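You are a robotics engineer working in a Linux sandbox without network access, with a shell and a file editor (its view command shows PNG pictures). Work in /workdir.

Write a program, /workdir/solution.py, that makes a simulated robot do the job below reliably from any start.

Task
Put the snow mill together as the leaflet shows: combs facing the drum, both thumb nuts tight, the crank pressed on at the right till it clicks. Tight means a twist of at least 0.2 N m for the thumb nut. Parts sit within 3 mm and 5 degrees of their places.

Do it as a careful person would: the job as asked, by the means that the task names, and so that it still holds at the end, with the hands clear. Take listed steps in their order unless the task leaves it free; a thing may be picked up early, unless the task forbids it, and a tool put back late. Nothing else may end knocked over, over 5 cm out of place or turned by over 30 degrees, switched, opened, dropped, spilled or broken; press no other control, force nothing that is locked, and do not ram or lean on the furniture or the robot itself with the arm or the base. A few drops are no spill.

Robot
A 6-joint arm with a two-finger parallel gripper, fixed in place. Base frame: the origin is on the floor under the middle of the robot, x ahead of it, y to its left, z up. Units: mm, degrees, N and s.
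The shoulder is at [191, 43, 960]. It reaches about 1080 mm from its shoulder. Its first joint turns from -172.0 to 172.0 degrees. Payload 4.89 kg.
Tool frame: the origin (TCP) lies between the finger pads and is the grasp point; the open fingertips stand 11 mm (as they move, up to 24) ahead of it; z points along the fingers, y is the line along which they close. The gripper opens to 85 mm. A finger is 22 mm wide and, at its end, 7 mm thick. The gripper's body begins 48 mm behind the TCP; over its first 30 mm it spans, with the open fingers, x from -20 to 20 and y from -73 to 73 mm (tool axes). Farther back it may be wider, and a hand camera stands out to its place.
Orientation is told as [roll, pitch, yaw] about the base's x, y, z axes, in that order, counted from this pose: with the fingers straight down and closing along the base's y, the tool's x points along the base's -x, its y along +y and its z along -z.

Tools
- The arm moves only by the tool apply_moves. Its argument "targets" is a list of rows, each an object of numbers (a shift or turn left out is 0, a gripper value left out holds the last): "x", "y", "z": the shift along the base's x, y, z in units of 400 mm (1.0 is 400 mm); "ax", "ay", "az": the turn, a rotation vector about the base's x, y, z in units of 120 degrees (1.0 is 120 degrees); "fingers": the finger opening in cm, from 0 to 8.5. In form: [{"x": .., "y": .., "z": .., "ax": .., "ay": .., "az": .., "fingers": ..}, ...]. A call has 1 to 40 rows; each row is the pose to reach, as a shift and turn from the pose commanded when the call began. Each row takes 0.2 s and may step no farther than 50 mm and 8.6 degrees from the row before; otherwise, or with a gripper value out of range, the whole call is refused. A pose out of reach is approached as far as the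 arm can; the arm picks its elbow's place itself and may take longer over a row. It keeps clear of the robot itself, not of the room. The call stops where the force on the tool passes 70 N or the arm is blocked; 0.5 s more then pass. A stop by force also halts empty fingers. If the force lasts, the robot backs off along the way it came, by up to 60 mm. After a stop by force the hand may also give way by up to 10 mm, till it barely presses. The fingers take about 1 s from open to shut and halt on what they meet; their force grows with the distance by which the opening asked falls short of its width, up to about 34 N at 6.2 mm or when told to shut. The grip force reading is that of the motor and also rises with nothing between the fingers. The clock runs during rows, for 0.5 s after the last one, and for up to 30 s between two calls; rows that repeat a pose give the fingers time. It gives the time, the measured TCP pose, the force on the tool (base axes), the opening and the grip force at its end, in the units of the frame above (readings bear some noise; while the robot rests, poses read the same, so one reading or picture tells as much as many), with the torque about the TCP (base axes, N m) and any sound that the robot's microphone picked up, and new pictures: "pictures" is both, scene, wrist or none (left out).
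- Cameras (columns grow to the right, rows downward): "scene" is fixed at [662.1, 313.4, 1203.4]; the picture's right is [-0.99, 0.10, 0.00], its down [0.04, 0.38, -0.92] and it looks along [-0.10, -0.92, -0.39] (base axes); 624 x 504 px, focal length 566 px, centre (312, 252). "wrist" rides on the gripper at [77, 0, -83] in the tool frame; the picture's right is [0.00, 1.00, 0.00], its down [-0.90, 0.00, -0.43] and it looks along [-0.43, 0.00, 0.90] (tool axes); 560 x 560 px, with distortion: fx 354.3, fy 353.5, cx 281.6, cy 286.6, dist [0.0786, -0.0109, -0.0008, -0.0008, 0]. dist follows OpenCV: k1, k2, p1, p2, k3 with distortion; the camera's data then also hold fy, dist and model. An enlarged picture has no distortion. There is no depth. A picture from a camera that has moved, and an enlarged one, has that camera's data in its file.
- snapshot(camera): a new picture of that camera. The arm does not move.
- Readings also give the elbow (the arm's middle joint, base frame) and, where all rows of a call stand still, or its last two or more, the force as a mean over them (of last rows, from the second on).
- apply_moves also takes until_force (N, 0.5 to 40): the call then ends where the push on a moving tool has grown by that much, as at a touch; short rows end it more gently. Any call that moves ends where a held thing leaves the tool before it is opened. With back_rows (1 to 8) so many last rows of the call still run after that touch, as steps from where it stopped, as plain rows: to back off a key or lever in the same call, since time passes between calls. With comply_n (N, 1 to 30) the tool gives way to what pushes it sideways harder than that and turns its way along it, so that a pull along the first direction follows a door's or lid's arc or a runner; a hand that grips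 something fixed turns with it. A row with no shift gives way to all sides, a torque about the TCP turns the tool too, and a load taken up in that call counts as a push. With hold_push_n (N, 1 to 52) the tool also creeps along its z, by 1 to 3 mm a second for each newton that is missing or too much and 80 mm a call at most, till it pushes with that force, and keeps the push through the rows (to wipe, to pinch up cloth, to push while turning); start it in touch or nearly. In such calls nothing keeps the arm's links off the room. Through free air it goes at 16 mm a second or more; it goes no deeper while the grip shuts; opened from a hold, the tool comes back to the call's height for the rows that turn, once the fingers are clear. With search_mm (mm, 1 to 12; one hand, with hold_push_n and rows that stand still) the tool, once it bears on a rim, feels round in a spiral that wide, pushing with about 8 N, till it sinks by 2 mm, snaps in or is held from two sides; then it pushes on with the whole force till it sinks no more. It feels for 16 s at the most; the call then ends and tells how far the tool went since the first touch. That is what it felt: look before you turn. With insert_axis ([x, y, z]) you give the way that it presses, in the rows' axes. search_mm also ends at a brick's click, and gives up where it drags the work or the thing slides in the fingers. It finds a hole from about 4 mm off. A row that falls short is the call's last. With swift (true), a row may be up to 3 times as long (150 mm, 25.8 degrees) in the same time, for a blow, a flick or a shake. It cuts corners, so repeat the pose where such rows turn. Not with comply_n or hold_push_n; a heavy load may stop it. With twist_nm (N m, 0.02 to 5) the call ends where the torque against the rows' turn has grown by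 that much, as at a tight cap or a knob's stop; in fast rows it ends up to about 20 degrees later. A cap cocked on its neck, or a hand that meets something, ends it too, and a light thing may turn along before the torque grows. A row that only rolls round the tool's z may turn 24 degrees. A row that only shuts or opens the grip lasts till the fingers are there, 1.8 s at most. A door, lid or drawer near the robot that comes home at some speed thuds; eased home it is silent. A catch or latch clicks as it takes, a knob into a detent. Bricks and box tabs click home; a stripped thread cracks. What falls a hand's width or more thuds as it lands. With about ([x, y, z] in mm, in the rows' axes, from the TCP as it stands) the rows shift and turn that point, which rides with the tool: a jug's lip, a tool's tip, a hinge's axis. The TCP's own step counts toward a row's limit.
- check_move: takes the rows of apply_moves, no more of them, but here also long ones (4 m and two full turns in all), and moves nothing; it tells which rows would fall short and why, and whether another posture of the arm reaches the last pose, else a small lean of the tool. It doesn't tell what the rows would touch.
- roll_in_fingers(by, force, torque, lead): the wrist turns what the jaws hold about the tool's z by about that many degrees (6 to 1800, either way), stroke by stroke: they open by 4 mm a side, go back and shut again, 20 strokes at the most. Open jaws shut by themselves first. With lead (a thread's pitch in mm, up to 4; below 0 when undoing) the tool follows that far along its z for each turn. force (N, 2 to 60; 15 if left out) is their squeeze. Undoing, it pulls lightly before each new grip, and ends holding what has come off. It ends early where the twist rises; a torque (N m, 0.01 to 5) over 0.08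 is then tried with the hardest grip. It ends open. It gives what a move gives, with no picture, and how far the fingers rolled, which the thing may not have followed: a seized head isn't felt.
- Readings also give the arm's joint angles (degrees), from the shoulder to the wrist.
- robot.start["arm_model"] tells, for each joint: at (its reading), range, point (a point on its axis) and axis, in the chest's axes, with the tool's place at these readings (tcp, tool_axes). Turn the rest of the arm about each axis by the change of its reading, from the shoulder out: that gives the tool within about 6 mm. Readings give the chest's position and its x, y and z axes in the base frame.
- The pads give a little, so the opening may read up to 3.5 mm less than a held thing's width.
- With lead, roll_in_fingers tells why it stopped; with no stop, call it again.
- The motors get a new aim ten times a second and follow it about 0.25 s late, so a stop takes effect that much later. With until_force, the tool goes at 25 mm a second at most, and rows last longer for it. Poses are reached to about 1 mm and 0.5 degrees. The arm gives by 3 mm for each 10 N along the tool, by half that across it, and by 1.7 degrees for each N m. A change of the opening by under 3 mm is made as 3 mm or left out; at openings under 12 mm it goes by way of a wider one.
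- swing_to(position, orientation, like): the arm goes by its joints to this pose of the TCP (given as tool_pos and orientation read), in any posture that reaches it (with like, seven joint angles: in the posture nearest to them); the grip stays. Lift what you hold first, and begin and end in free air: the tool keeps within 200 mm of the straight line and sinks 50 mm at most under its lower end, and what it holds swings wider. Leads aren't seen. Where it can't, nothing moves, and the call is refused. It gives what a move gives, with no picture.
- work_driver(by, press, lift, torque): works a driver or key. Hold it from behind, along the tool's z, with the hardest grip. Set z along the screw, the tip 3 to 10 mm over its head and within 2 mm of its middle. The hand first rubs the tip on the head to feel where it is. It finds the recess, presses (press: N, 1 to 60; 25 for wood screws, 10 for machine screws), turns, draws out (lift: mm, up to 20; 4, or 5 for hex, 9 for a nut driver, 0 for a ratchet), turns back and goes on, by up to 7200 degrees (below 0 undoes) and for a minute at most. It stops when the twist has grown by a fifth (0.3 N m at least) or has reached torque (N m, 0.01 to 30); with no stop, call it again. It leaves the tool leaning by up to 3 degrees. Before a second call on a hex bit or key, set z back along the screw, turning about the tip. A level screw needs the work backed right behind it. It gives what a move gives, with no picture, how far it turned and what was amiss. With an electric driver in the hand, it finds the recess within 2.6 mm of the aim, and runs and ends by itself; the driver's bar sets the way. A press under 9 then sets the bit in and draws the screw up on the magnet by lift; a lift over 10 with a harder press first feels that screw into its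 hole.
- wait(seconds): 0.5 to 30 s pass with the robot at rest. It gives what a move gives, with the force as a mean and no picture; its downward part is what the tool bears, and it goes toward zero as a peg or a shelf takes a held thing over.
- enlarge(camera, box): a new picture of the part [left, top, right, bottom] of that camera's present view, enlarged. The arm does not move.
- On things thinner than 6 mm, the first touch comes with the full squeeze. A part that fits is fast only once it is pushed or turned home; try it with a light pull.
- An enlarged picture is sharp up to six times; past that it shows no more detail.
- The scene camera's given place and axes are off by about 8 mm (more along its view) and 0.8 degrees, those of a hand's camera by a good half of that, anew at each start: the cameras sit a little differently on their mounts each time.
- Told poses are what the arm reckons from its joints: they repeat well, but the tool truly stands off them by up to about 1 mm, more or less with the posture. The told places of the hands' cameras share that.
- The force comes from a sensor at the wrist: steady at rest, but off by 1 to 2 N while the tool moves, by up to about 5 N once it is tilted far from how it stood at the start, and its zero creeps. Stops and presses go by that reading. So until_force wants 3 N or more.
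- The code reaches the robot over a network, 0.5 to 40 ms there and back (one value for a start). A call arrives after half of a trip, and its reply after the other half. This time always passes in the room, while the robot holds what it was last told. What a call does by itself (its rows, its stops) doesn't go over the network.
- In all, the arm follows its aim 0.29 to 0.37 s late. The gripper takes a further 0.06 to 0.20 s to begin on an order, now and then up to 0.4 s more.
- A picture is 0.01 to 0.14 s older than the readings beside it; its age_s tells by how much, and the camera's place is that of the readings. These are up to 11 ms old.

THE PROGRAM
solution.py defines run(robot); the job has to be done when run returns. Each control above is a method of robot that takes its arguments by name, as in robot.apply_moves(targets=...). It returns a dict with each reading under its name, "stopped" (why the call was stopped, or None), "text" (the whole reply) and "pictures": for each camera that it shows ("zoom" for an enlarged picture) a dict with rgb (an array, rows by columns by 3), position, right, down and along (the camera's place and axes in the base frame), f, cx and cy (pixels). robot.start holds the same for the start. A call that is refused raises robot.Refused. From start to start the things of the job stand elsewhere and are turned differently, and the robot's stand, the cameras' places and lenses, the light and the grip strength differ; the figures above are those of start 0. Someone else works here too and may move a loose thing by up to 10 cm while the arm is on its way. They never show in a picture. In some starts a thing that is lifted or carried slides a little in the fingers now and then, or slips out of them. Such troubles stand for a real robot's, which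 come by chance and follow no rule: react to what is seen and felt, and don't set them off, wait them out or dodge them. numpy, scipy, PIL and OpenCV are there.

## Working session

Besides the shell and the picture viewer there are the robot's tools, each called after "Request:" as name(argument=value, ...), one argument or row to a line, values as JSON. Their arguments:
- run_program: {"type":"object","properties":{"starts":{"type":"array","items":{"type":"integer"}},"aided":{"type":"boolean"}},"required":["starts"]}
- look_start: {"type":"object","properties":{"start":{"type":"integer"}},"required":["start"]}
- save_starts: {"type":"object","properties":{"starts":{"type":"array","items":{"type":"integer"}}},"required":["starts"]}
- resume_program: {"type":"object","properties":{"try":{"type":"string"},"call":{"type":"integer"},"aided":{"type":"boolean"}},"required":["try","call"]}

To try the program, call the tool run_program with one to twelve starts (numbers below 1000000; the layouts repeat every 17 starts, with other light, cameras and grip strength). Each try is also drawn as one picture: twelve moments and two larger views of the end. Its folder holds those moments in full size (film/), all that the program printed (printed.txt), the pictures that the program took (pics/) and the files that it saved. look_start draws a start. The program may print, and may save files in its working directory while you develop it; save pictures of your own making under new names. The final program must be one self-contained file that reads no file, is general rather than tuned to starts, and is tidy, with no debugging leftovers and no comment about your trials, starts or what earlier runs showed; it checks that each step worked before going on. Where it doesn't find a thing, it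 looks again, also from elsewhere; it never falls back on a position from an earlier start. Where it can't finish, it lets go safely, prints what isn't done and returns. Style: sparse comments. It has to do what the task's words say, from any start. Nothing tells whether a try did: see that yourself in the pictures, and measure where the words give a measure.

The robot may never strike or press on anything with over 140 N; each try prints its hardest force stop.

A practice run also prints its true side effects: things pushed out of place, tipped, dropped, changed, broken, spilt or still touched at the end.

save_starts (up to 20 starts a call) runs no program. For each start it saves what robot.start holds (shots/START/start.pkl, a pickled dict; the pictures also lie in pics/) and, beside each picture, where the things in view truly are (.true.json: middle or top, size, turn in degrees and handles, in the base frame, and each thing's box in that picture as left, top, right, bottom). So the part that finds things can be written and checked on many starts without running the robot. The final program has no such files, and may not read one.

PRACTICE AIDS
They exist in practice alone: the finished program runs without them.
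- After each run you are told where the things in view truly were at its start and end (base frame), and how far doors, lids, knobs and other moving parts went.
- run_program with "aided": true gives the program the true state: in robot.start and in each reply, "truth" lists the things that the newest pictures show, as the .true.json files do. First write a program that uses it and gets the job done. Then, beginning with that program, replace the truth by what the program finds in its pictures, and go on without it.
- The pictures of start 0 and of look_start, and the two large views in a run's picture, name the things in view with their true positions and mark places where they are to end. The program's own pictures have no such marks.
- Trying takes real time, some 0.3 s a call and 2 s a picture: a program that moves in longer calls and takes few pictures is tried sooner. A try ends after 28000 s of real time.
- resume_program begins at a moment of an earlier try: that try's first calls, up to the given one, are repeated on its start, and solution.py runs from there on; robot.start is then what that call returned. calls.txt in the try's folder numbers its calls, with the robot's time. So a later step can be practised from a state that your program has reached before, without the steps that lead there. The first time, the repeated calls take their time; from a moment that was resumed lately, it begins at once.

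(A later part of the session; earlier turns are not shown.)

Request:
run_program(
  starts=[159,160,161,162,163,164,165,167,168,169,170,171],
)

```text
start 159: the program ran to its end; ended at 1383 s after 827 calls; force stops 0; side effects: none; picture: runs/051_start159/film.png
truly, at the start (base frame, mm): snow screen middle [689.0, -215.0, 751.0], turned 110.0 degrees; snow drawer middle [846.0, -313.0, 766.0], turned 24.0 degrees; brass bearing middle [380.0, -316.0, 748.0], turned -39.0 degrees; bearing keeper middle [510.0, -537.0, 750.0], turned -17.0 degrees; steel comb middle [539.0, -163.0, 770.0], turned 145.0 degrees; brass bearing middle [668.0, -573.0, 748.0], turned 174.0 degrees; bearing keeper middle [779.0, -417.0, 750.0], turned -51.0 degrees; steel comb middle [475.0, -312.0, 770.0], turned -53.0 degrees; toothed drum middle [269.0, -449.0, 773.0], turned 126.0 degrees; mill hopper middle [450.0, -673.0, 765.0], turned 26.0 degrees; hopper lid middle [323.0, -529.0, 756.0], turned -134.0 degrees; thumb nut middle [550.0, -264.0, 749.0], turned -41.0 degrees; thumb nut middle [456.0, -392.0, 749.0], turned 49.0 degrees; mill crank middle [409.0, -452.0, 751.0], turned -129.0 degrees; drum rest middle [276.0, -443.0, 757.0], turned -144.0 degrees
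truly, at the end (base frame, mm): snow screen middle [581.0, -426.0, 817.0], turned -135.0 degrees; snow drawer middle [584.0, -427.0, 772.0], turned -135.0 degrees; brass bearing middle [558.0, -468.0, 832.0], turned -135.0 degrees; bearing keeper middle [558.0, -468.0, 850.0], turned -135.0 degrees; toothed drum middle [584.0, -441.0, 840.0], turned 135.0 degrees; mill hopper middle [589.0, -435.0, 885.0], turned 45.0 degrees; hopper lid middle [590.0, -435.0, 918.0], turned -135.0 degrees; thumb nut middle [562.0, -353.0, 873.0], turned -68.0 degrees; thumb nut middle [619.0, -517.0, 873.0], turned 30.0 degrees; mill crank middle [526.0, -500.0, 808.0], turned -44.0 degrees; leaflet middle [805.0, -650.0, 873.0], turned -135.0 degrees
cpu 51

start 160: the program ran to its end; ended at 1434 s after 859 calls; force stops 0; side effects: none; picture: runs/051_start160/film.png
truly, at the start (base frame, mm): snow screen middle [587.0, -332.0, 751.0], turned -30.0 degrees; snow drawer middle [656.0, -588.0, 766.0], turned -57.0 degrees; brass bearing middle [272.0, -581.0, 748.0], turned 6.0 degrees; bearing keeper middle [335.0, -512.0, 750.0], turned 90.0 degrees; steel comb middle [517.0, -466.0, 770.0], turned 150.0 degrees; brass bearing middle [602.0, -488.0, 748.0], turned 129.0 degrees; bearing keeper middle [702.0, -440.0, 750.0], turned 101.0 degrees; steel comb middle [367.0, -559.0, 770.0], turned -132.0 degrees; toothed drum middle [212.0, -676.0, 773.0], turned 143.0 degrees; mill hopper middle [493.0, -832.0, 765.0], turned 149.0 degrees; hopper lid middle [292.0, -807.0, 756.0], turned -118.0 degrees; thumb nut middle [446.0, -498.0, 749.0], turned -117.0 degrees; thumb nut middle [394.0, -609.0, 749.0], turned 23.0 degrees; mill crank middle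 [345.0, -699.0, 751.0], turned -139.0 degrees
truly, at the end (base frame, mm): snow screen middle [511.0, -638.0, 817.0], turned -135.0 degrees; snow drawer middle [512.0, -641.0, 772.0], turned -135.0 degrees; brass bearing middle [487.0, -680.0, 832.0], turned 45.0 degrees; bearing keeper middle [488.0, -680.0, 850.0], turned 45.0 degrees; toothed drum middle [514.0, -653.0, 840.0], turned 135.0 degrees; mill hopper middle [520.0, -647.0, 885.0], turned 45.0 degrees; hopper lid middle [520.0, -648.0, 918.0], turned -135.0 degrees; thumb nut middle [548.0, -729.0, 873.0], turned -133.0 degrees; thumb nut middle [491.0, -565.0, 873.0], turned 30.0 degrees; mill crank middle [456.0, -712.0, 808.0], turned -44.0 degrees; leaflet middle [782.0, -813.0, 873.0], turned -135.0 degrees
cpu 58

start 161: the program ran to its end; ended at 1432 s after 850 calls; force stops 0; side effects: none; picture: runs/051_start161/film.png
truly, at the start (base frame, mm): snow screen middle [599.0, -394.0, 751.0], turned 44.0 degrees; snow drawer middle [670.0, -524.0, 766.0], turned -72.0 degrees; brass bearing middle [405.0, -567.0, 748.0], turned -60.0 degrees; bearing keeper middle [477.0, -371.0, 750.0], turned -31.0 degrees; steel comb middle [498.0, -455.0, 770.0], turned 55.0 degrees; brass bearing middle [503.0, -315.0, 748.0], turned -17.0 degrees; bearing keeper middle [707.0, -658.0, 750.0], turned 21.0 degrees; steel comb middle [324.0, -512.0, 770.0], turned -140.0 degrees; toothed drum middle [210.0, -664.0, 773.0], turned 128.0 degrees; mill hopper middle [418.0, -836.0, 765.0], turned 179.0 degrees; hopper lid middle [240.0, -781.0, 756.0], turned -135.0 degrees; thumb nut middle [523.0, -501.0, 749.0], turned 69.0 degrees; thumb nut middle [366.0, -597.0, 749.0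], turned -133.0 degrees; mill crank middle [333.0, -680.0, 751.0], turned -131.0 degrees; drum rest middle [216.0, -658.0, 757.0], turned -142.0 degrees
truly, at the end (base frame, mm): snow screen middle [512.0, -638.0, 817.0], turned -135.0 degrees; snow drawer middle [513.0, -640.0, 772.0], turned -135.0 degrees; brass bearing middle [552.0, -614.0, 832.0], turned 45.0 degrees; bearing keeper middle [552.0, -614.0, 850.0], turned 45.0 degrees; toothed drum middle [514.0, -652.0, 840.0], turned 135.0 degrees; mill hopper middle [519.0, -647.0, 885.0], turned -135.0 degrees; hopper lid middle [520.0, -647.0, 918.0], turned -135.0 degrees; thumb nut middle [491.0, -565.0, 873.0], turned 54.0 degrees; thumb nut middle [548.0, -729.0, 873.0], turned -150.0 degrees; mill crank middle [457.0, -712.0, 808.0], turned -44.0 degrees; leaflet middle [695.0, -900.0, 873.0], turned -136.0 degrees
cpu 63

start 162: the program ran to its end; ended at 1639 s after 958 calls; force stops 0; side effects: none; picture: runs/051_start162/film.png
truly, at the start (base frame, mm): snow screen middle [346.0, -304.0, 751.0], turned 2.0 degrees; snow drawer middle [439.0, -409.0, 766.0], turned -36.0 degrees; brass bearing middle [308.0, -426.0, 748.0], turned 70.0 degrees; bearing keeper middle [450.0, -592.0, 750.0], turned 42.0 degrees; steel comb middle [213.0, -377.0, 770.0], turned -161.0 degrees; brass bearing middle [360.0, -462.0, 748.0], turned 6.0 degrees; bearing keeper middle [379.0, -647.0, 750.0], turned 124.0 degrees; steel comb middle [115.0, -471.0, 770.0], turned 118.0 degrees; toothed drum middle [38.0, -555.0, 773.0], turned 134.0 degrees; mill hopper middle [226.0, -788.0, 765.0], turned -131.0 degrees; hopper lid middle [48.0, -713.0, 756.0], turned -117.0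 degrees; thumb nut middle [200.0, -503.0, 749.0], turned 50.0 degrees; thumb nut middle [164.0, -648.0, 749.0], turned -126.0 degrees; mill crank middle [114.0, -585.0, 751.0], turned -133.0 degrees; leaflet middle [560.0, -699.0, 873.0], turned -139.0 degrees; turntable platter middle [608.0, -226.0, 756.0], turned 45.0 degrees
truly, at the end (base frame, mm): snow screen middle [299.0, -567.0, 817.0], turned -135.0 degrees; snow drawer middle [300.0, -569.0, 772.0], turned -135.0 degrees; brass bearing middle [340.0, -543.0, 832.0], turned 45.0 degrees; bearing keeper middle [340.0, -543.0, 850.0], turned -135.0 degrees; toothed drum middle [302.0, -582.0, 840.0], turned 135.0 degrees; mill hopper middle [307.0, -576.0, 885.0], turned -135.0 degrees; hopper lid middle [307.0, -576.0, 918.0], turned -135.0 degrees; thumb nut middle [279.0, -494.0, 873.0], turned 36.0 degrees; thumb nut middle [336.0, -658.0, 873.0], turned -141.0 degrees; mill crank middle [245.0, -642.0, 808.0], turned -44.0 degrees; leaflet middle [560.0, -699.0, 873.0], turned -139.0 degrees; drum rest middle [44.0, -548.0, 757.0], turned -136.0 degrees
cpu 86

start 163: the program ran to its end; ended at 1728 s after 984 calls; force stops 0; side effects: none; picture: runs/051_start163/film.png
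truly, at the start (base frame, mm): snow screen middle [646.0, -436.0, 751.0], turned 121.0 degrees; snow drawer middle [820.0, -492.0, 766.0], turned 30.0 degrees; brass bearing middle [385.0, -456.0, 748.0], turned 38.0 degrees; bearing keeper middle [719.0, -519.0, 750.0], turned -89.0 degrees; steel comb middle [498.0, -460.0, 770.0], turned -144.0 degrees; brass bearing middle [545.0, -383.0, 748.0], turned -27.0 degrees; bearing keeper middle [703.0, -237.0, 750.0], turned 91.0 degrees; steel comb middle [360.0, -505.0, 770.0], turned -23.0 degrees; toothed drum middle [226.0, -619.0, 773.0], turned 135.0 degrees; mill hopper middle [398.0, -784.0, 765.0], turned -40.0 degrees; hopper lid middle [280.0, -716.0, 756.0], turned -136.0 degrees; thumb nut middle [577.0, -508.0, 749.0], turned -60.0 degrees; thumb nut middle [423.0, -556.0, 749.0], turned 63.0 degrees; mill crank middle [375.0, -638.0, 751.0], turned -145.0 degrees
truly, at the end (base frame, mm): snow screen middle [546.0, -603.0, 817.0], turned -135.0 degrees; snow drawer middle [548.0, -605.0, 772.0], turned -135.0 degrees; brass bearing middle [522.0, -645.0, 832.0], turned 45.0 degrees; bearing keeper middle [522.0, -645.0, 850.0], turned -135.0 degrees; toothed drum middle [549.0, -618.0, 840.0], turned 135.0 degrees; mill hopper middle [555.0, -611.0, 885.0], turned 45.0 degrees; hopper lid middle [555.0, -612.0, 918.0], turned -135.0 degrees; thumb nut middle [527.0, -530.0, 873.0], turned -44.0 degrees; thumb nut middle [583.0, -694.0, 873.0], turned 52.0 degrees; mill crank middle [491.0, -677.0, 808.0], turned -43.0 degrees; leaflet middle [695.0, -891.0, 873.0], turned -137.0 degrees
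   ! the hopper is not where the fingers went for it (call 533, view 63)
   ! the thumb nut is not where the fingers went for it (call 719, view 78)
cpu 168

start 164: the program ran to its end; ended at 1459 s after 856 calls; force stops 0; side effects: none; picture: runs/051_start164/film.png
truly, at the start (base frame, mm): snow screen middle [582.0, -213.0, 751.0], turned 151.0 degrees; snow drawer middle [677.0, -494.0, 766.0], turned -33.0 degrees; brass bearing middle [308.0, -385.0, 748.0], turned -30.0 degrees; bearing keeper middle [391.0, -556.0, 750.0], turned 58.0 degrees; steel comb middle [462.0, -325.0, 770.0], turned -110.0 degrees; brass bearing middle [395.0, -312.0, 748.0], turned 145.0 degrees; bearing keeper middle [623.0, -419.0, 750.0], turned 64.0 degrees; steel comb middle [329.0, -420.0, 770.0], turned -135.0 degrees; toothed drum middle [215.0, -505.0, 773.0], turned 142.0 degrees; mill hopper middle [467.0, -677.0, 765.0], turned -120.0 degrees; hopper lid middle [248.0, -620.0, 756.0], turned -144.0 degrees; thumb nut middle [540.0, -329.0, 749.0], turned -36.0 degrees; thumb nut middle [392.0, -431.0, 749.0], turned -117.0 degrees; mill crank middle [332.0, -517.0, 751.0], turned -132.0 degrees
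truly, at the end (base frame, mm): snow screen middle [511.0, -496.0, 817.0], turned -135.0 degrees; snow drawer middle [513.0, -498.0, 772.0], turned -135.0 degrees; brass bearing middle [553.0, -473.0, 832.0], turned 45.0 degrees; bearing keeper middle [553.0, -473.0, 850.0], turned 45.0 degrees; toothed drum middle [514.0, -512.0, 840.0], turned 135.0 degrees; mill hopper middle [520.0, -505.0, 885.0], turned -135.0 degrees; hopper lid middle [520.0, -506.0, 918.0], turned -135.0 degrees; thumb nut middle [491.0, -424.0, 873.0], turned -84.0 degrees; thumb nut middle [548.0, -588.0, 873.0], turned -133.0 degrees; mill crank middle [456.0, -571.0, 808.0], turned -43.0 degrees; leaflet middle [734.0, -719.0, 873.0], turned -134.0 degrees
   ! the arm stopped short: stopped in row 9: the held thing left the tool; the commanded pose is now the measured one (call 245, view 32)
   ! the comb slipped out of the fingers (call 245, view 32)
cpu 85

start 165: the program ran to its end; ended at 1817 s after 1049 calls; force stops 0; side effects: none; picture: runs/051_start165/film.png
truly, at the start (base frame, mm): snow screen middle [809.0, -345.0, 751.0], turned 44.0 degrees; snow drawer middle [913.0, -446.0, 766.0], turned -134.0 degrees; brass bearing middle [861.0, -297.0, 748.0], turned 44.0 degrees; bearing keeper middle [821.0, -541.0, 750.0], turned 11.0 degrees; steel comb middle [562.0, -376.0, 770.0], turned 12.0 degrees; brass bearing middle [777.0, -434.0, 748.0], turned 37.0 degrees; bearing keeper middle [735.0, -476.0, 750.0], turned -128.0 degrees; steel comb middle [505.0, -499.0, 770.0], turned 125.0 degrees; toothed drum middle [350.0, -562.0, 773.0], turned 137.0 degrees; mill hopper middle [576.0, -744.0, 765.0], turned 33.0 degrees; hopper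 lid middle [362.0, -692.0, 756.0], turned -123.0 degrees; thumb nut middle [641.0, -424.0, 749.0], turned -85.0 degrees; thumb nut middle [580.0, -461.0, 749.0], turned -129.0 degrees; mill crank middle [465.0, -586.0, 751.0], turned -128.0 degrees
truly, at the end (base frame, mm): snow screen middle [653.0, -567.0, 817.0], turned -135.0 degrees; snow drawer middle [654.0, -570.0, 772.0], turned -135.0 degrees; brass bearing middle [694.0, -544.0, 832.0], turned 45.0 degrees; bearing keeper middle [694.0, -544.0, 850.0], turned 45.0 degrees; toothed drum middle [656.0, -582.0, 840.0], turned 135.0 degrees; mill hopper middle [661.0, -576.0, 885.0], turned 45.0 degrees; hopper lid middle [662.0, -576.0, 918.0], turned -135.0 degrees; thumb nut middle [633.0, -494.0, 873.0], turned -102.0 degrees; thumb nut middle [689.0, -658.0, 873.0], turned -151.0 degrees; mill crank middle [598.0, -641.0, 808.0], turned -44.0 degrees; leaflet middle [856.0, -793.0, 873.0], turned -136.0 degrees
   ! the screen was missed by the fingers (call 188, view 27)
cpu 103

start 167: the program ran to its end; ended at 1434 s after 837 calls; force stops 0; side effects: none; picture: runs/051_start167/film.png
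truly, at the start (base frame, mm): snow screen middle [596.0, -368.0, 751.0], turned 44.0 degrees; snow drawer middle [760.0, -447.0, 766.0], turned 40.0 degrees; brass bearing middle [521.0, -264.0, 748.0], turned 107.0 degrees; bearing keeper middle [568.0, -464.0, 750.0], turned -160.0 degrees; steel comb middle [400.0, -462.0, 770.0], turned 145.0 degrees; brass bearing middle [439.0, -347.0, 748.0], turned -41.0 degrees; bearing keeper middle [611.0, -205.0, 750.0], turned 53.0 degrees; steel comb middle [261.0, -520.0, 770.0], turned 142.0 degrees; toothed drum middle [173.0, -620.0, 773.0], turned 151.0 degrees; mill hopper middle [421.0, -769.0, 765.0], turned 77.0 degrees; hopper lid middle [242.0, -700.0, 756.0], turned -122.0 degrees; thumb nut middle [430.0, -427.0, 749.0], turned 135.0 degrees; thumb nut middle [361.0, -504.0, 749.0], turned 107.0 degrees; mill crank middle [341.0, -630.0, 751.0], turned -139.0 degrees; drum rest middle [176.0, -612.0, 757.0], turned -119.0 degrees
truly, at the end (base frame, mm): snow screen middle [512.0, -567.0, 817.0], turned -135.0 degrees; snow drawer middle [513.0, -569.0, 772.0], turned -135.0 degrees; brass bearing middle [553.0, -543.0, 832.0], turned 45.0 degrees; bearing keeper middle [552.0, -543.0, 850.0], turned -135.0 degrees; toothed drum middle [514.0, -582.0, 840.0], turned 135.0 degrees; mill hopper middle [519.0, -576.0, 885.0], turned 45.0 degrees; hopper lid middle [519.0, -577.0, 918.0], turned -135.0 degrees; thumb nut middle [548.0, -658.0, 873.0], turned 120.0 degrees; thumb nut middle [491.0, -494.0, 873.0], turned 93.0 degrees; mill crank middle [457.0, -642.0, 808.0], turned -44.0 degrees; leaflet middle [734.0, -791.0, 873.0], turned -135.0 degrees
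cpu 56

start 168: the program ran to its end; ended at 1676 s after 941 calls; force stops 0; side effects: none; picture: runs/051_start168/film.png
truly, at the start (base frame, mm): snow screen middle [626.0, -652.0, 751.0], turned -75.0 degrees; snow drawer middle [492.0, -841.0, 766.0], turned -122.0 degrees; brass bearing middle [483.0, -709.0, 748.0], turned -115.0 degrees; bearing keeper middle [543.0, -571.0, 750.0], turned 125.0 degrees; steel comb middle [521.0, -456.0, 770.0], turned -42.0 degrees; brass bearing middle [533.0, -736.0, 748.0], turned -136.0 degrees; bearing keeper middle [235.0, -636.0, 750.0], turned -145.0 degrees; steel comb middle [445.0, -397.0, 770.0], turned -91.0 degrees; toothed drum middle [345.0, -284.0, 773.0], turned 46.0 degrees; mill hopper middle [179.0, -482.0, 765.0], turned 51.0 degrees; hopper lid middle [212.0, -327.0, 756.0], turned 151.0 degrees; thumb nut middle [490.0, -517.0, 749.0], turned -164.0 degrees; thumb nut middle [426.0, -489.0, 749.0], turned 55.0 degrees; mill crank middle [300.0, -414.0, 751.0], turned 140.0 degrees; drum rest middle [353.0, -289.0, 757.0], turned 136.0 degrees; leaflet middle [115.0, -728.0, 873.0], turned 139.0 degrees
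truly, at the end (base frame, mm): snow screen middle [352.0, -581.0, 817.0], turned 135.0 degrees; snow drawer middle [350.0, -582.0, 772.0], turned 134.0 degrees; brass bearing middle [310.0, -558.0, 832.0], turned 135.0 degrees; bearing keeper middle [310.0, -558.0, 850.0], turned 135.0 degrees; brass bearing middle [376.0, -623.0, 832.0], turned 135.0 degrees; bearing keeper middle [376.0, -623.0, 850.0], turned -45.0 degrees; toothed drum middle [338.0, -585.0, 840.0], turned 45.0 degrees; mill hopper middle [343.0, -590.0, 885.0], turned -45.0 degrees; hopper lid middle [343.0, -591.0, 918.0], turned 135.0 degrees; thumb nut middle [425.0, -562.0, 873.0], turned -177.0 degrees; thumb nut middle [261.0, -619.0, 873.0], turned 13.0 degrees; mill crank middle [278.0, -527.0, 808.0], turned -134.0 degrees; leaflet middle [115.0, -728.0, 873.0], turned 139.0 degrees
truly, parts that move: light switch rocker turns from -7 (shut) to 7 (open) degrees: 7 at the start, 7 to 7 on the way, 7 at the end
cpu 195

start 169: the program ran to its end; ended at 1765 s after 1032 calls; force stops 0; side effects: none; picture: runs/051_start169/film.png
truly, at the start (base frame, mm): snow screen middle [532.0, -250.0, 751.0], turned -118.0 degrees; snow drawer middle [630.0, -522.0, 766.0], turned -36.0 degrees; brass bearing middle [505.0, -687.0, 748.0], turned 121.0 degrees; bearing keeper middle [630.0, -393.0, 750.0], turned -174.0 degrees; steel comb middle [431.0, -384.0, 770.0], turned -75.0 degrees; brass bearing middle [531.0, -465.0, 748.0], turned -136.0 degrees; bearing keeper middle [734.0, -478.0, 750.0], turned 111.0 degrees; steel comb middle [248.0, -444.0, 770.0], turned 16.0 degrees; toothed drum middle [175.0, -549.0, 773.0], turned 137.0 degrees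; mill hopper middle [337.0, -799.0, 765.0], turned 90.0 degrees; hopper lid middle [170.0, -696.0, 756.0], turned -97.0 degrees; thumb nut middle [312.0, -476.0, 749.0], turned -47.0 degrees; thumb nut middle [334.0, -531.0, 749.0], turned 15.0 degrees; mill crank middle [262.0, -609.0, 751.0], turned -116.0 degrees; speed knob middle [742.0, 0.0, 750.0], turned 45.0 degrees; turntable platter middle [750.0, -226.0, 756.0], turned 45.0 degrees
truly, at the end (base frame, mm): snow screen middle [440.0, -567.0, 817.0], turned -135.0 degrees; snow drawer middle [443.0, -569.0, 772.0], turned -135.0 degrees; brass bearing middle [482.0, -544.0, 832.0], turned 45.0 degrees; bearing keeper middle [482.0, -544.0, 850.0], turned 45.0 degrees; toothed drum middle [444.0, -582.0, 840.0], turned 135.0 degrees; mill hopper middle [449.0, -576.0, 885.0], turned 45.0 degrees; hopper lid middle [448.0, -576.0, 918.0], turned -45.0 degrees; thumb nut middle [421.0, -494.0, 873.0], turned -33.0 degrees; thumb nut middle [477.0, -658.0, 873.0], turned -5.0 degrees; mill crank middle [385.0, -641.0, 808.0], turned -43.0 degrees; leaflet middle [739.0, -683.0, 873.0], turned -132.0 degrees; drum rest middle [180.0, -543.0, 757.0], turned -133.0 degrees
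   ! the drawer slipped out of the fingers (call 149, view 25)
   ! the bearing slipped out of the fingers (call 324, view 45)
   ! the arm stopped short: stopped in row 1: the held thing left the tool; the commanded pose is now the measured one (call 325, view 45)
   ! the arm stopped short: stopped in row 1: the held thing left the tool; the commanded pose is now the measured one (call 762, view 84)
   ! the thumb nut slipped out of the fingers (call 762, view 84)
cpu 177

start 170: the program ran to its end; ended at 1933 s after 1156 calls; force stops 0; side effects: none; picture: runs/051_start170/film.png
truly, at the start (base frame, mm): snow screen middle [646.0, -267.0, 751.0], turned -97.0 degrees; snow drawer middle [756.0, -569.0, 766.0], turned -155.0 degrees; brass bearing middle [670.0, -425.0, 748.0], turned -57.0 degrees; bearing keeper middle [739.0, -391.0, 750.0], turned 155.0 degrees; steel comb middle [457.0, -439.0, 770.0], turned 162.0 degrees; brass bearing middle [676.0, -683.0, 748.0], turned 47.0 degrees; bearing keeper middle [837.0, -455.0, 750.0], turned 129.0 degrees; steel comb middle [359.0, -514.0, 770.0], turned 154.0 degrees; toothed drum middle [255.0, -593.0, 773.0], turned 123.0 degrees; mill hopper middle [502.0, -763.0, 765.0], turned -126.0 degrees; hopper lid middle [327.0, -705.0, 756.0], turned -121.0 degrees; thumb nut middle [569.0, -450.0, 749.0], turned -160.0 degrees; thumb nut middle [446.0, -519.0, 749.0], turned 1.0 degrees; mill crank middle [422.0, -620.0, 751.0], turned -125.0 degrees; drum rest middle [262.0, -587.0, 757.0], turned -147.0 degrees
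truly, at the end (base frame, mm): snow screen middle [582.0, -567.0, 817.0], turned -135.0 degrees; snow drawer middle [583.0, -570.0, 772.0], turned -135.0 degrees; brass bearing middle [558.0, -609.0, 832.0], turned -135.0 degrees; bearing keeper middle [559.0, -609.0, 850.0], turned -135.0 degrees; steel comb middle [607.0, -592.0, 848.0], turned 45.0 degrees; brass bearing middle [623.0, -544.0, 832.0], turned 45.0 degrees; bearing keeper middle [623.0, -543.0, 850.0], turned -135.0 degrees; steel comb middle [574.0, -559.0, 848.0], turned -135.0 degrees; toothed drum middle [584.0, -583.0, 840.0], turned 135.0 degrees; mill hopper middle [457.0, -796.0, 765.0], turned 58.0 degrees; hopper lid middle [327.0, -705.0, 756.0], turned -121.0 degrees; thumb nut middle [569.0, -450.0, 749.0], turned -160.0 degrees; thumb nut middle [407.0, -732.0, 749.0], turned -7.0 degrees; mill crank middle [414.0, -624.0, 751.0], turned -131.0 degrees; leaflet middle [805.0, -782.0, 873.0], turned -136.0 degrees; drum rest middle [262.0, -587.0, 757.0], turned -147.0 degrees
   ! the arm stopped short: stopped in row 33: the held thing left the tool; the commanded pose is now the measured one (call 183, view 31)
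   ! the drawer slipped out of the fingers (call 183, view 31)
   ! the arm stopped short: stopped in row 2: the held thing left the tool; the commanded pose is now the measured one (call 316, view 46)
   ! the bearing slipped out of the fingers (call 316, view 46)
   ! the arm stopped short: stopped in row 16: the held thing left the tool; the commanded pose is now the measured one (call 463, view 63)
   ! the comb slipped out of the fingers (call 463, view 63)
   ! the comb slipped out of the fingers (call 600, view 87)
   ! the arm stopped short: stopped in row 1: the held thing left the tool; the commanded pose is now the measured one (call 601, view 87)
   ! the arm stopped short: stopped in row 2: the held thing left the tool; the commanded pose is now the measured one (call 646, view 94)
   ! the comb slipped out of the fingers (call 646, view 94)
   ! the arm stopped short: stopped in row 12: the held thing left the tool; the commanded pose is now the measured one (call 800, view 113)
   ! the keeper slipped out of the fingers (call 800, view 113)
   ! the keeper is not where the fingers went for it (call 871, view 122)
   ! the keeper is not where the fingers went for it (call 921, view 129)
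   ! the arm stopped short: stopped in row 10: the held thing left the tool; the commanded pose is now the measured one (call 1048, view 142)
   ! the hopper slipped out of the fingers (call 1048, view 142)
   ! no way to bring the hopper to the mill (call 1073, view 148)
   ! no way to bring the hopper to the mill (call 1082, view 150)
   ! no way to bring the hopper to the mill (call 1091, view 152)
   ! no way to bring the hopper to the mill (call 1100, view 154)
   ! no way to bring the hopper to the mill (call 1109, view 156)
   ! no way to bring the hopper to the mill (call 1118, view 158)
   ! no way to bring the hopper to the mill (call 1127, view 160)
   ! no way to bring the hopper to the mill (call 1136, view 162)
   ! no way to bring the hopper to the mill (call 1145, view 164)
   ! no way to bring the hopper to the mill (call 1154, view 166)
FAILED Stuck(Failed('no way to bring the hopper to the mill')) [('_nattempt', 2132), ('attempt', 2025)]
Stopped: no way to bring the hopper to the mill. Not fitted: hopper, back thumb nut, front thumb nut, crank, lid
cpu 414

start 171: the program ran to its end; ended at 1938 s after 1127 calls; force stops 0; side effects: none; picture: runs/051_start171/film.png
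truly, at the start (base frame, mm): snow screen middle [353.0, -430.0, 751.0], turned 109.0 degrees; snow drawer middle [492.0, -709.0, 766.0], turned 38.0 degrees; brass bearing middle [490.0, -468.0, 748.0], turned 45.0 degrees; bearing keeper middle [564.0, -632.0, 750.0], turned -43.0 degrees; steel comb middle [239.0, -531.0, 770.0], turned -124.0 degrees; brass bearing middle [256.0, -703.0, 748.0], turned -77.0 degrees; bearing keeper middle [588.0, -495.0, 750.0], turned 91.0 degrees; steel comb middle [154.0, -601.0, 770.0], turned -131.0 degrees; toothed drum middle [27.0, -672.0, 773.0], turned 128.0 degrees; mill hopper middle [269.0, -848.0, 765.0], turned -50.0 degrees; hopper lid middle [84.0, -767.0, 756.0], turned 151.0 degrees; thumb nut middle [453.0, -577.0, 749.0], turned -179.0 degrees; thumb nut middle [419.0, -517.0, 749.0], turned 113.0 degrees; mill crank middle [165.0, -684.0, 751.0], turned -137.0 degrees; turntable platter middle [679.0, -297.0, 756.0], turned 45.0 degrees
truly, at the end (base frame, mm): snow screen middle [368.0, -637.0, 817.0], turned -136.0 degrees; snow drawer middle [369.0, -639.0, 772.0], turned -135.0 degrees; brass bearing middle [411.0, -614.0, 832.0], turned -135.0 degrees; bearing keeper middle [411.0, -615.0, 850.0], turned 45.0 degrees; toothed drum middle [373.0, -652.0, 840.0], turned -45.0 degrees; mill hopper middle [377.0, -646.0, 885.0], turned 45.0 degrees; hopper lid middle [378.0, -648.0, 918.0], turned 135.0 degrees; thumb nut middle [350.0, -565.0, 873.0], turned -166.0 degrees; thumb nut middle [406.0, -729.0, 873.0], turned 108.0 degrees; mill crank middle [314.0, -711.0, 808.0], turned -44.0 degrees; leaflet middle [593.0, -862.0, 873.0], turned -135.0 degrees
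   ! the arm stopped short: stopped in row 2: the held thing left the tool; the commanded pose is now the measured one (call 225, view 33)
   ! the bearing slipped out of the fingers (call 225, view 33)
   ! the arm stopped short: stopped in row 21: the held thing left the tool; the commanded pose is now the measured one (call 429, view 56)
   ! the drum slipped out of the fingers (call 429, view 56)
cpu 187
```

```bash
cd /workdir; tail -42 runs/051_start170/log.txt | cut -c1-200; tail -12 runs/051_start170/search.txt
```

```text
  review thumb nut 0.89 [ 0.37 -0.07 -0.02  0.    0.   -0.24]
  review crank 0.76 [ 0.04  0.55 -0.14 -0.   -0.    0.01]
  review hopper 0.75 [-0.52 -0.12 -0.15  0.   -0.    0.04]
   ! no way to bring the hopper to the mill (call 1091, view 152)
  review lid 0.9 [-0.21  0.09 -0.2   0.    0.    0.02]
  review thumb nut 0.89 [-0.24  0.08 -0.09  0.    0.   -0.39]
  review crank 0.74 [-0.02 -0.19 -0.04 -0.    0.   -0.05]
  review hopper 0.72 [ 0.35  0.04  0.24 -0.01  0.   -0.07]
   ! no way to bring the hopper to the mill (call 1100, view 154)
  review lid 0.91 [ 0.13  0.19  0.11  0.    0.   -0.03]
  review thumb nut 0.89 [ 0.08  0.2   0.02  0.01 -0.   -3.7 ]
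  review crank 0.75 [-0.37  0.15  0.06 -0.01  0.   -0.18]
  review hopper 0.73 [-0.23  0.2  -0.21 -0.01  0.    0.04]
   ! no way to bring the hopper to the mill (call 1109, view 156)
  review lid 0.91 [ 0.04 -0.62 -0.13  0.   -0.    0.03]
  review thumb nut 0.89 [ 0.03 -0.11  0.06 -0.    0.    1.75]
  review crank 0.74 [ 0.32  0.02 -0.02  0.   -0.    0.1 ]
  review hopper 0.73 [ 0.06 -0.18 -0.05 -0.01  0.01 -0.03]
   ! no way to bring the hopper to the mill (call 1118, view 158)
  review lid 0.9 [-0.32  0.41  0.03  0.01  0.   -0.03]
  review thumb nut 0.89 [-0.22 -0.13 -0.03  0.    0.   -1.87]
  review crank 0.76 [ 0.01 -0.33 -0.13  0.01 -0.    0.17]
  review hopper 0.72 [0.12 0.09 0.1  0.01 0.01 0.06]
   ! no way to bring the hopper to the mill (call 1127, view 160)
  review lid 0.9 [ 0.16  0.19  0.09  0.   -0.    0.09]
  review thumb nut 0.88 [ 0.02  0.13 -0.    0.    0.   -1.95]
  review crank 0.74 [ 0.1   0.   -0.11  0.    0.    0.03]
  review hopper 0.73 [-0.01  0.16 -0.02  0.01  0.   -0.04]
   ! no way to bring the hopper to the mill (call 1136, view 162)
  review lid 0.89 [ 0.24 -0.5   0.2   0.   -0.   -0.11]
  review thumb nut 0.88 [ 0.23 -0.03  0.13 -0.01  0.    3.73]
  review crank 0.76 [ 0.07  0.31  0.11 -0.01  0.01 -0.27]
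  review hopper 0.73 [-0.21 -0.18 -0.29  0.01  0.   -0.02]
   ! no way to bring the hopper to the mill (call 1145, view 164)
  review lid 0.91 [-0.11  0.47 -0.01  0.   -0.    0.09]
  review thumb nut 0.89 [-0.01  0.01 -0.05 -0.    0.    1.89]
  review crank 0.74 [-0.12 -0.12 -0.01  0.   -0.    0.12]
  review hopper 0.72 [ 0.09  0.07  0.16  0.01 -0.01  0.02]
   ! no way to bring the hopper to the mill (call 1154, view 166)
FAILED Stuck(Failed('no way to bring the hopper to the mill')) [('_nattempt', 2132), ('attempt', 2025)]
Stopped: no way to bring the hopper to the mill. Not fitted: hopper, back thumb nut, front thumb nut, crank, lid
cpu 414
  search keeper 2 [[ 0.65  0.64  0.64  0.63  0.56]
 [ 0.   -0.   -0.   -0.   -0.  ]]

  search keeper 4 [[0.54 0.54 0.54 0.48 0.48]
 [0.   0.   0.   0.   0.  ]]

  search hopper 2 [[0.25 0.24 0.21 0.13 0.11]
 [1.   1.   1.   1.   1.  ]]

  search hopper 4 [[ 0.58  0.58  0.36  0.29  0.1 ]
 [-1.   -1.   -1.   -0.99  1.  ]]
```

View /workdir/runs/051_start170/film.png

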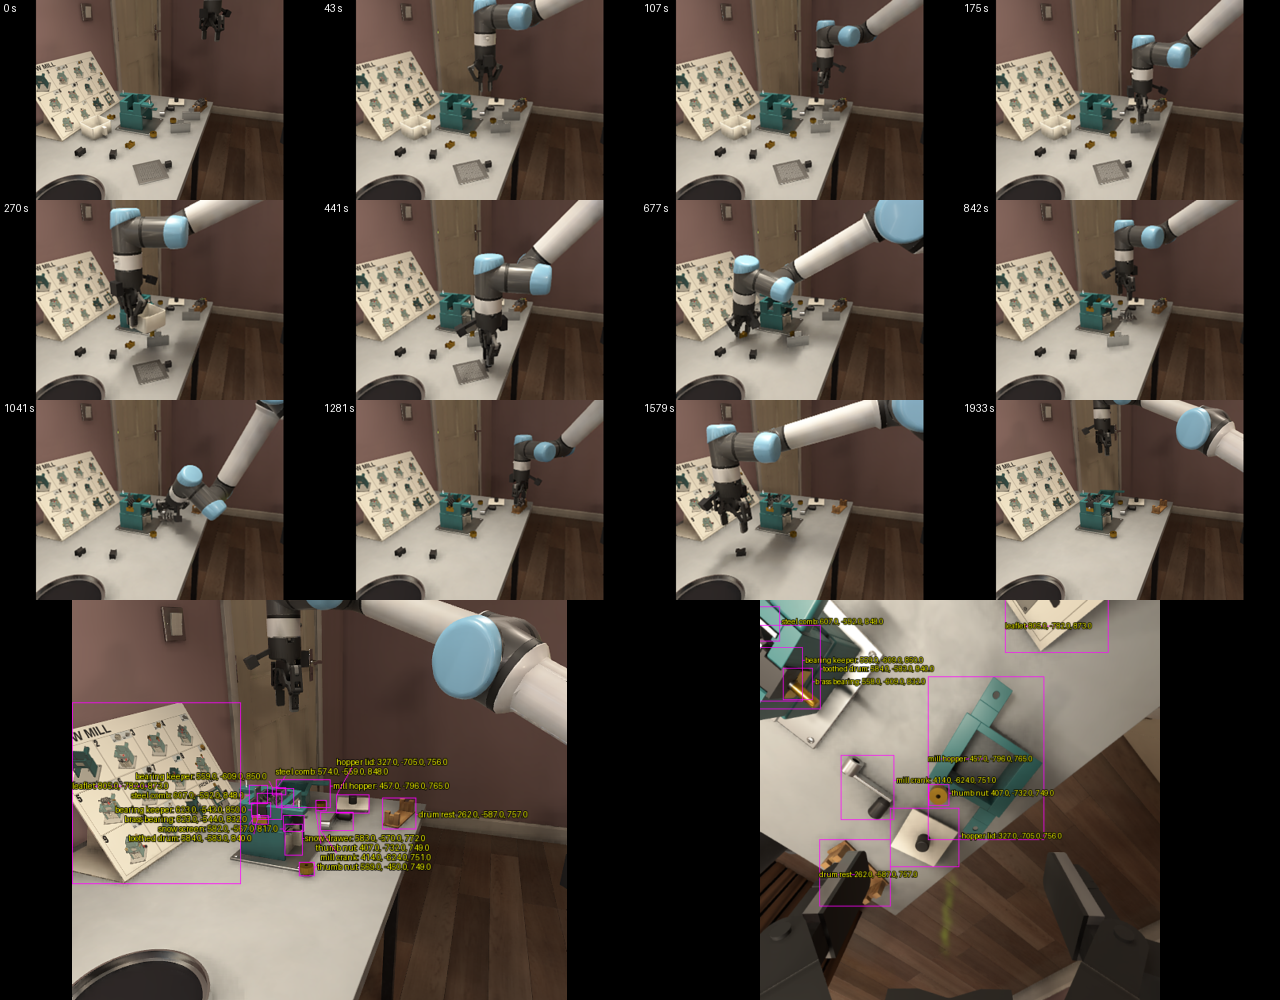

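```bash
cd /workdir; for d in runs/0[2-5]*; do f=$d/log.txt; [ -f $f ] || continue; n=$(grep -c "slipped out" $f); x=$(grep -h "^Stopped" $f | cut -c1-70); k=$(grep -h "slipped out" $f | sed 's/.*! the \(.*\) slipped.*/\1/' | tr '\n' ','); dr=$(grep -c -i "deliberate\|DROP" $f); [ $n -gt 0 -o -n "$x" ] && echo "$(basename $d) [$dr] $k $x"; done | grep -v multiply; cat dev/drop.py; cat dev/hooks.py
```

```text
022_start2 [0] drum, 
023_start4 [1] comb, 
023_start6 [1] bearing, 
025_start12 [0]  Stopped, because no clear way for the hand. Not fitted: drawer, screen
025_start15 [0] keeper, Stopped, because no way to bring the keeper to the mill. Not fitted: l
025_start2 [0] drawer,bearing,comb, 
025_start4 [0] drawer, 
026_start12 [18] thumb nut,drawer,comb,drum,keeper,hopper,thumb nut,crank,lid, 
026_start15 [14] thumb nut,screen,comb,drum,drum,keeper,hopper,crank, 
026_start17 [14] comb,drawer,screen,comb,drum,keeper,hopper,thumb nut, 
026_start20 [14] drawer,screen,comb,drum,keeper,hopper,crank, 
026_start22 [14] thumb nut,screen,comb,drum,keeper,keeper,hopper,thumb nut,thumb nut,crank,lid,lid, 
026_start24 [14] thumb nut,screen,comb,comb,comb,drum,keeper,hopper,thumb nut, 
026_start25 [2] bearing,drawer, 
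026_start27 [14] drawer,screen,bearing,comb,comb,drum,keeper,hopper,thumb nut, 
027_start29 [0]  Stopped, because no clear way for the hand. Not fitted: drawer, screen
027_start39 [0] thumb nut, 
027_start41 [0] keeper, 
028_start1 [14] comb,screen,comb,drum,keeper,hopper,thumb nut, 
028_start12 [14] thumb nut,screen,comb,drum,keeper,hopper,thumb nut, 
028_start13 [14] thumb nut,screen,comb,drum,keeper,hopper,thumb nut, 
028_start4 [14] thumb nut,screen,comb,comb,drum,keeper,hopper,thumb nut, 
028_start9 [14] thumb nut,screen,comb,drum,keeper,hopper,thumb nut, 
029_start53 [0] crank, 
029_start60 [0]  Stopped: no way to bring the keeper to the mill. Not fitted: left keep
031_start75 [0] thumb nut, 
031_start78 [0] comb, 
031_start79 [0] bearing, 
031_start83 [1] drum, Stopped: the drum is not found. Not fitted: drum, right keeper, left k
033_start86 [0] thumb nut, 
033_start87 [0] keeper, 
033_start88 [0] keeper, 
034_start100 [0] thumb nut,comb, 
034_start101 [0] thumb nut, Stopped: no way to bring the drawer to the mill. Not fitted: drawer, s
036_start204 [14] comb,screen,comb,drum,keeper,hopper,thumb nut,crank,SKIPPED step 12 the crank slipped out of the fingers, 
036_start206 [14] thumb nut,screen,bearing,comb,drum,keeper,hopper,thumb nut, 
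036_start208 [14] thumb nut,screen,comb,drum,keeper,hopper,thumb nut, 
036_start210 [14] comb,screen,drum,keeper,keeper,hopper,thumb nut, 
036_start212 [14] bearing,screen,comb,drum,keeper,hopper,thumb nut, 
036_start214 [14] drawer,screen,comb,drum,keeper,hopper,thumb nut,lid, 
036_start216 [14] thumb nut,screen,bearing,comb,comb,drum,keeper,hopper,thumb nut,crank, 
036_start218 [14] comb,screen,comb,drum,keeper,hopper,thumb nut, 
041_start220 [14] bearing,comb,comb,comb,keeper,crank,lid, 
041_start222 [6] comb,hopper,thumb nut, 
041_start224 [12] drawer,screen,bearing,comb,hopper,thumb nut, 
041_start226 [8] thumb nut,bearing,comb,comb,keeper,hopper, 
041_start228 [12] bearing,bearing,keeper,hopper,thumb nut,lid, 
041_start230 [16] thumb nut,screen,bearing,keeper,keeper,thumb nut,thumb nut,thumb nut,thumb nut,crank,lid, 
041_start232 [14] thumb nut,screen,bearing,comb,comb,keeper,hopper, 
041_start234 [20] screen,bearing,comb,comb,keeper,hopper,thumb nut,thumb nut,crank,lid, 
045_start110 [0] bearing, 
045_start111 [0] keeper, 
045_start112 [0] thumb nut,thumb nut, 
048_start115 [0]  Stopped: no way to bring the comb to the mill. Not fitted: front comb,
048_start118 [0] screen,keeper, 
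048_start128 [0] bearing,comb,comb, 
048_start132 [0]  Stopped: no way to bring the comb to the mill. Not fitted: front comb,
048_start135 [0] lid, 
048_start149 [0] bearing,keeper,hopper,thumb nut,thumb nut,thumb nut,lid, 
050_start132 [0] crank, 
051_start164 [0] comb, 
051_start169 [0] drawer,bearing,thumb nut, 
051_start170 [0] drawer,bearing,comb,comb,comb,keeper,hopper, Stopped: no way to bring the hopper to the mill. Not fitted: hopper, b
051_start171 [0] bearing,drum, 

# ---- dev: drops parts on purpose
_D = dict(armed=False, rng=None, truth={}, kind=None, step=0)
_KINDS = None
_P = 0.5
_enl = Arm.picture
_getattr = _Count.__getattr__
def _ga(self, n):
    v = _getattr(self, n)
    if n != "enlarge": return v
    def f(*a, **k):
        r = v(*a, **k)
        for t in r.get("truth") or []: _D["truth"][(t["name"], tuple(t["centre"]))] = t
        return r
    return f
_Count.__getattr__ = _ga
_travel = Bench.travel
def _ntravel(self, goal):
    if self.held and _D["armed"] and (_KINDS is None or self.held.kind.name in _KINDS):
        _D["armed"] = False; rng = _D["rng"]; arm = self.arm
        path = self.kin.path([arm.tool, *next(p for p in self.routes(goal) if arm.can_pass(p))], 44)
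        k = int(rng.integers(min(len(path), 10)) if rng.random() < 0.7 else rng.integers(len(path)))
        T = path[k]; n = k
        if k > 6: arm.go(*path[:k - 6], step=44); path = path[k - 6:]; k = 6
        rows = arm.rows(self.kin.path([arm.tool, *path[:k + 2]], 48, 8))
        rows[min(k, len(rows) - 1)]["fingers"] = min(8.5, arm.width / 10 + 0.8)
        arm.note(self.robot.apply_moves(targets=rows)); arm.grip(0)
        _D["kind"] = self.held.kind; _D["truth"] = {}
        print("  DROP", self.held.kind.name, "row", n, "at", carry(inv(self.mill) @ T @ self.hold, self.held.kind.model.middle).round(), "height", round(self.height(T, arm.width, self.load())), "call", _LOG["calls"], "view", len(_LOG["views"]))
        raise Failed("dropped")
    return _travel(self, goal)
Bench.travel = _ntravel
_fa = Bench.find_again
def _nfa(self, point):
    _fa(self, point); k = _D["kind"]
    if k:
        for t in _D["truth"].values():
            if t["name"].endswith(k.name): print("  TRUE", carry(inv(self.mill), t["centre"]).round(), {a: t[a] for a in t if a in ("size", "tilt", "yaw")})
        for p in self.loose():
            if p.kind is k: print("  EST ", carry(inv(self.mill) @ p.pose, k.model.middle).round(), "up", p.pose[2, :3].round(1))
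        _D["kind"] = None
Bench.find_again = _nfa
_att2 = Job.attempt
def _natt2(self, step, *a):
    if _D["rng"] is None: _D["rng"] = np.random.default_rng(int(self.robot.start["pictures"]["scene"]["rgb"].sum()))
    _D["armed"] = _D["rng"].random() < _P
    try: _att2(self, step, *a)
    except Stuck as f:
        print("SKIPPED step", len(_LOG["states"]) - 1, f)
        for k in KINDS: k.count = sum(p.kind is k for p in self.parts)
        self.doubt = None
Job.attempt = _natt2
_bprint = print
def print(*a, **k):
    if a and str(a[0]) == "   !": a = ("  !",) + a[1:]
    _bprint(*a, **k)


# ---- dev hooks
import sys as _sys, pickle as _pickle, time as _time, traceback as _tb, builtins as _b
np.set_printoptions(suppress=True, linewidth=200, precision=2)
_LOG = {"views": [], "fits": [], "states": [], "calls": 0}
def print(*a, **k):
    if a and str(a[0]) == "  search": _LOG["quiet"] = True
    if not _LOG.get("quiet"):
        _b.print(*a, **k, file=open("log.txt", "a"))
        if a and (not str(a[0]).startswith(("  ", "fetch", "park", "CAL")) or str(a[0]).startswith("   !")): _b.print(*a, **k)
    else:
        _b.print(*a, **k, file=open("search.txt", "a"))
        if not a: _LOG["quiet"] = False
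def trace(*a): print(*a)
def _put(b):
    with open("views.bin", "ab") as f: at = f.tell(); f.write(b.tobytes())
    return at, len(b)
_View = View.__init__
def _init(self, picture, camera, tool=None, width=None):
    _View(self, picture, camera, tool, width)
    self.id = len(_LOG["views"])
    _LOG["views"].append(dict(at=_put(cv2.imencode(".png", self.rgb)[1]), f=picture["f"], cx=picture["cx"], cy=picture["cy"], camera=camera, tool=tool, width=width))
View.__init__ = _init
_refine = refine
def refine(views, model, T, *a, **k):
    out = _refine(views, model, T, *a, **k)
    name = next((n for n, v in globals().items() if v is model), None)
    _LOG["fits"].append(([(v.id, v.camera) for v in views], name, T, out[0], out[1]))
    return out
class _Count:
    def __init__(self, robot): self._r = robot
    def __getattr__(self, n):
        v = getattr(self._r, n)
        if n in ("start", "Refused"): return v
        def f(*a, **k):
            _LOG["calls"] += 1
            try: r = v(*a, **k)
            except self._r.Refused as e: _LOG["said"] = "refused " + str(e); print("   ~ refused", n, str(e)[:200]); raise
            if n == "check_move": _LOG["said"] = r["text"].replace("\n", " ")
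            return r
        return f
_run = run
def run(robot):
    t = _time.process_time()
    try:
        _run(_Count(robot))
    except Exception:
        e = _sys.exc_info(); print("FAILED", repr(e[1]), [(f.name, f.lineno) for f in _tb.extract_tb(e[2])][1:])
    finally:
        print("cpu", round(_time.process_time() - t))
        _pickle.dump(_LOG, open("log.pkl", "wb"))
def _finit(self, *a):
    Exception.__init__(self, *a); print("   !", *a, f"(call {_LOG['calls']}, view {len(_LOG['views'])})")
Failed.__init__ = _finit
_note = Arm.note
def _nnote(self, reply):
    skip = ("text", "time_s", "tool_pos", "orientation", "force", "moment", "width", "grip_force", "joint angles", "elbow", "pictures", "mean force", "chest position", "chest axes", "arm_model", "truth", "joints allow a turn about the tool's z of")
    extra = {k: v for k, v in reply.items() if k not in skip and v and not k.startswith("stopped in") and "changed by as much as was asked" not in str(v)}
    if extra: print("   ~", reply["time_s"], _LOG["calls"], str(extra)[:300])
    return _note(self, reply)
Arm.note = _nnote
_cp = Arm.can_pass
def _ncp(self, poses):
    ok = _cp(self, poses)
    if not ok: print("   cannot pass", _LOG["calls"], _LOG.get("said", "")[:400])
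    return ok
Arm.can_pass = _ncp
_attempt = Job.attempt
def _nattempt(self, step, *a):
    if self.mill is not None and self.parts:
        _LOG["states"].append(dict(call=_LOG["calls"], mill=self.mill, leaflet=self.leaflet, mount=self.arm.mount, ground=self.ground,
                                   parts=[(p.kind.name, p.pose, p.seated) for p in self.parts]))
        print("  == step", len(_LOG["states"]) - 1, "call", _LOG["calls"], "view", len(_LOG["views"]))
    return _attempt(self, step, *a)
Job.attempt = _nattempt
```

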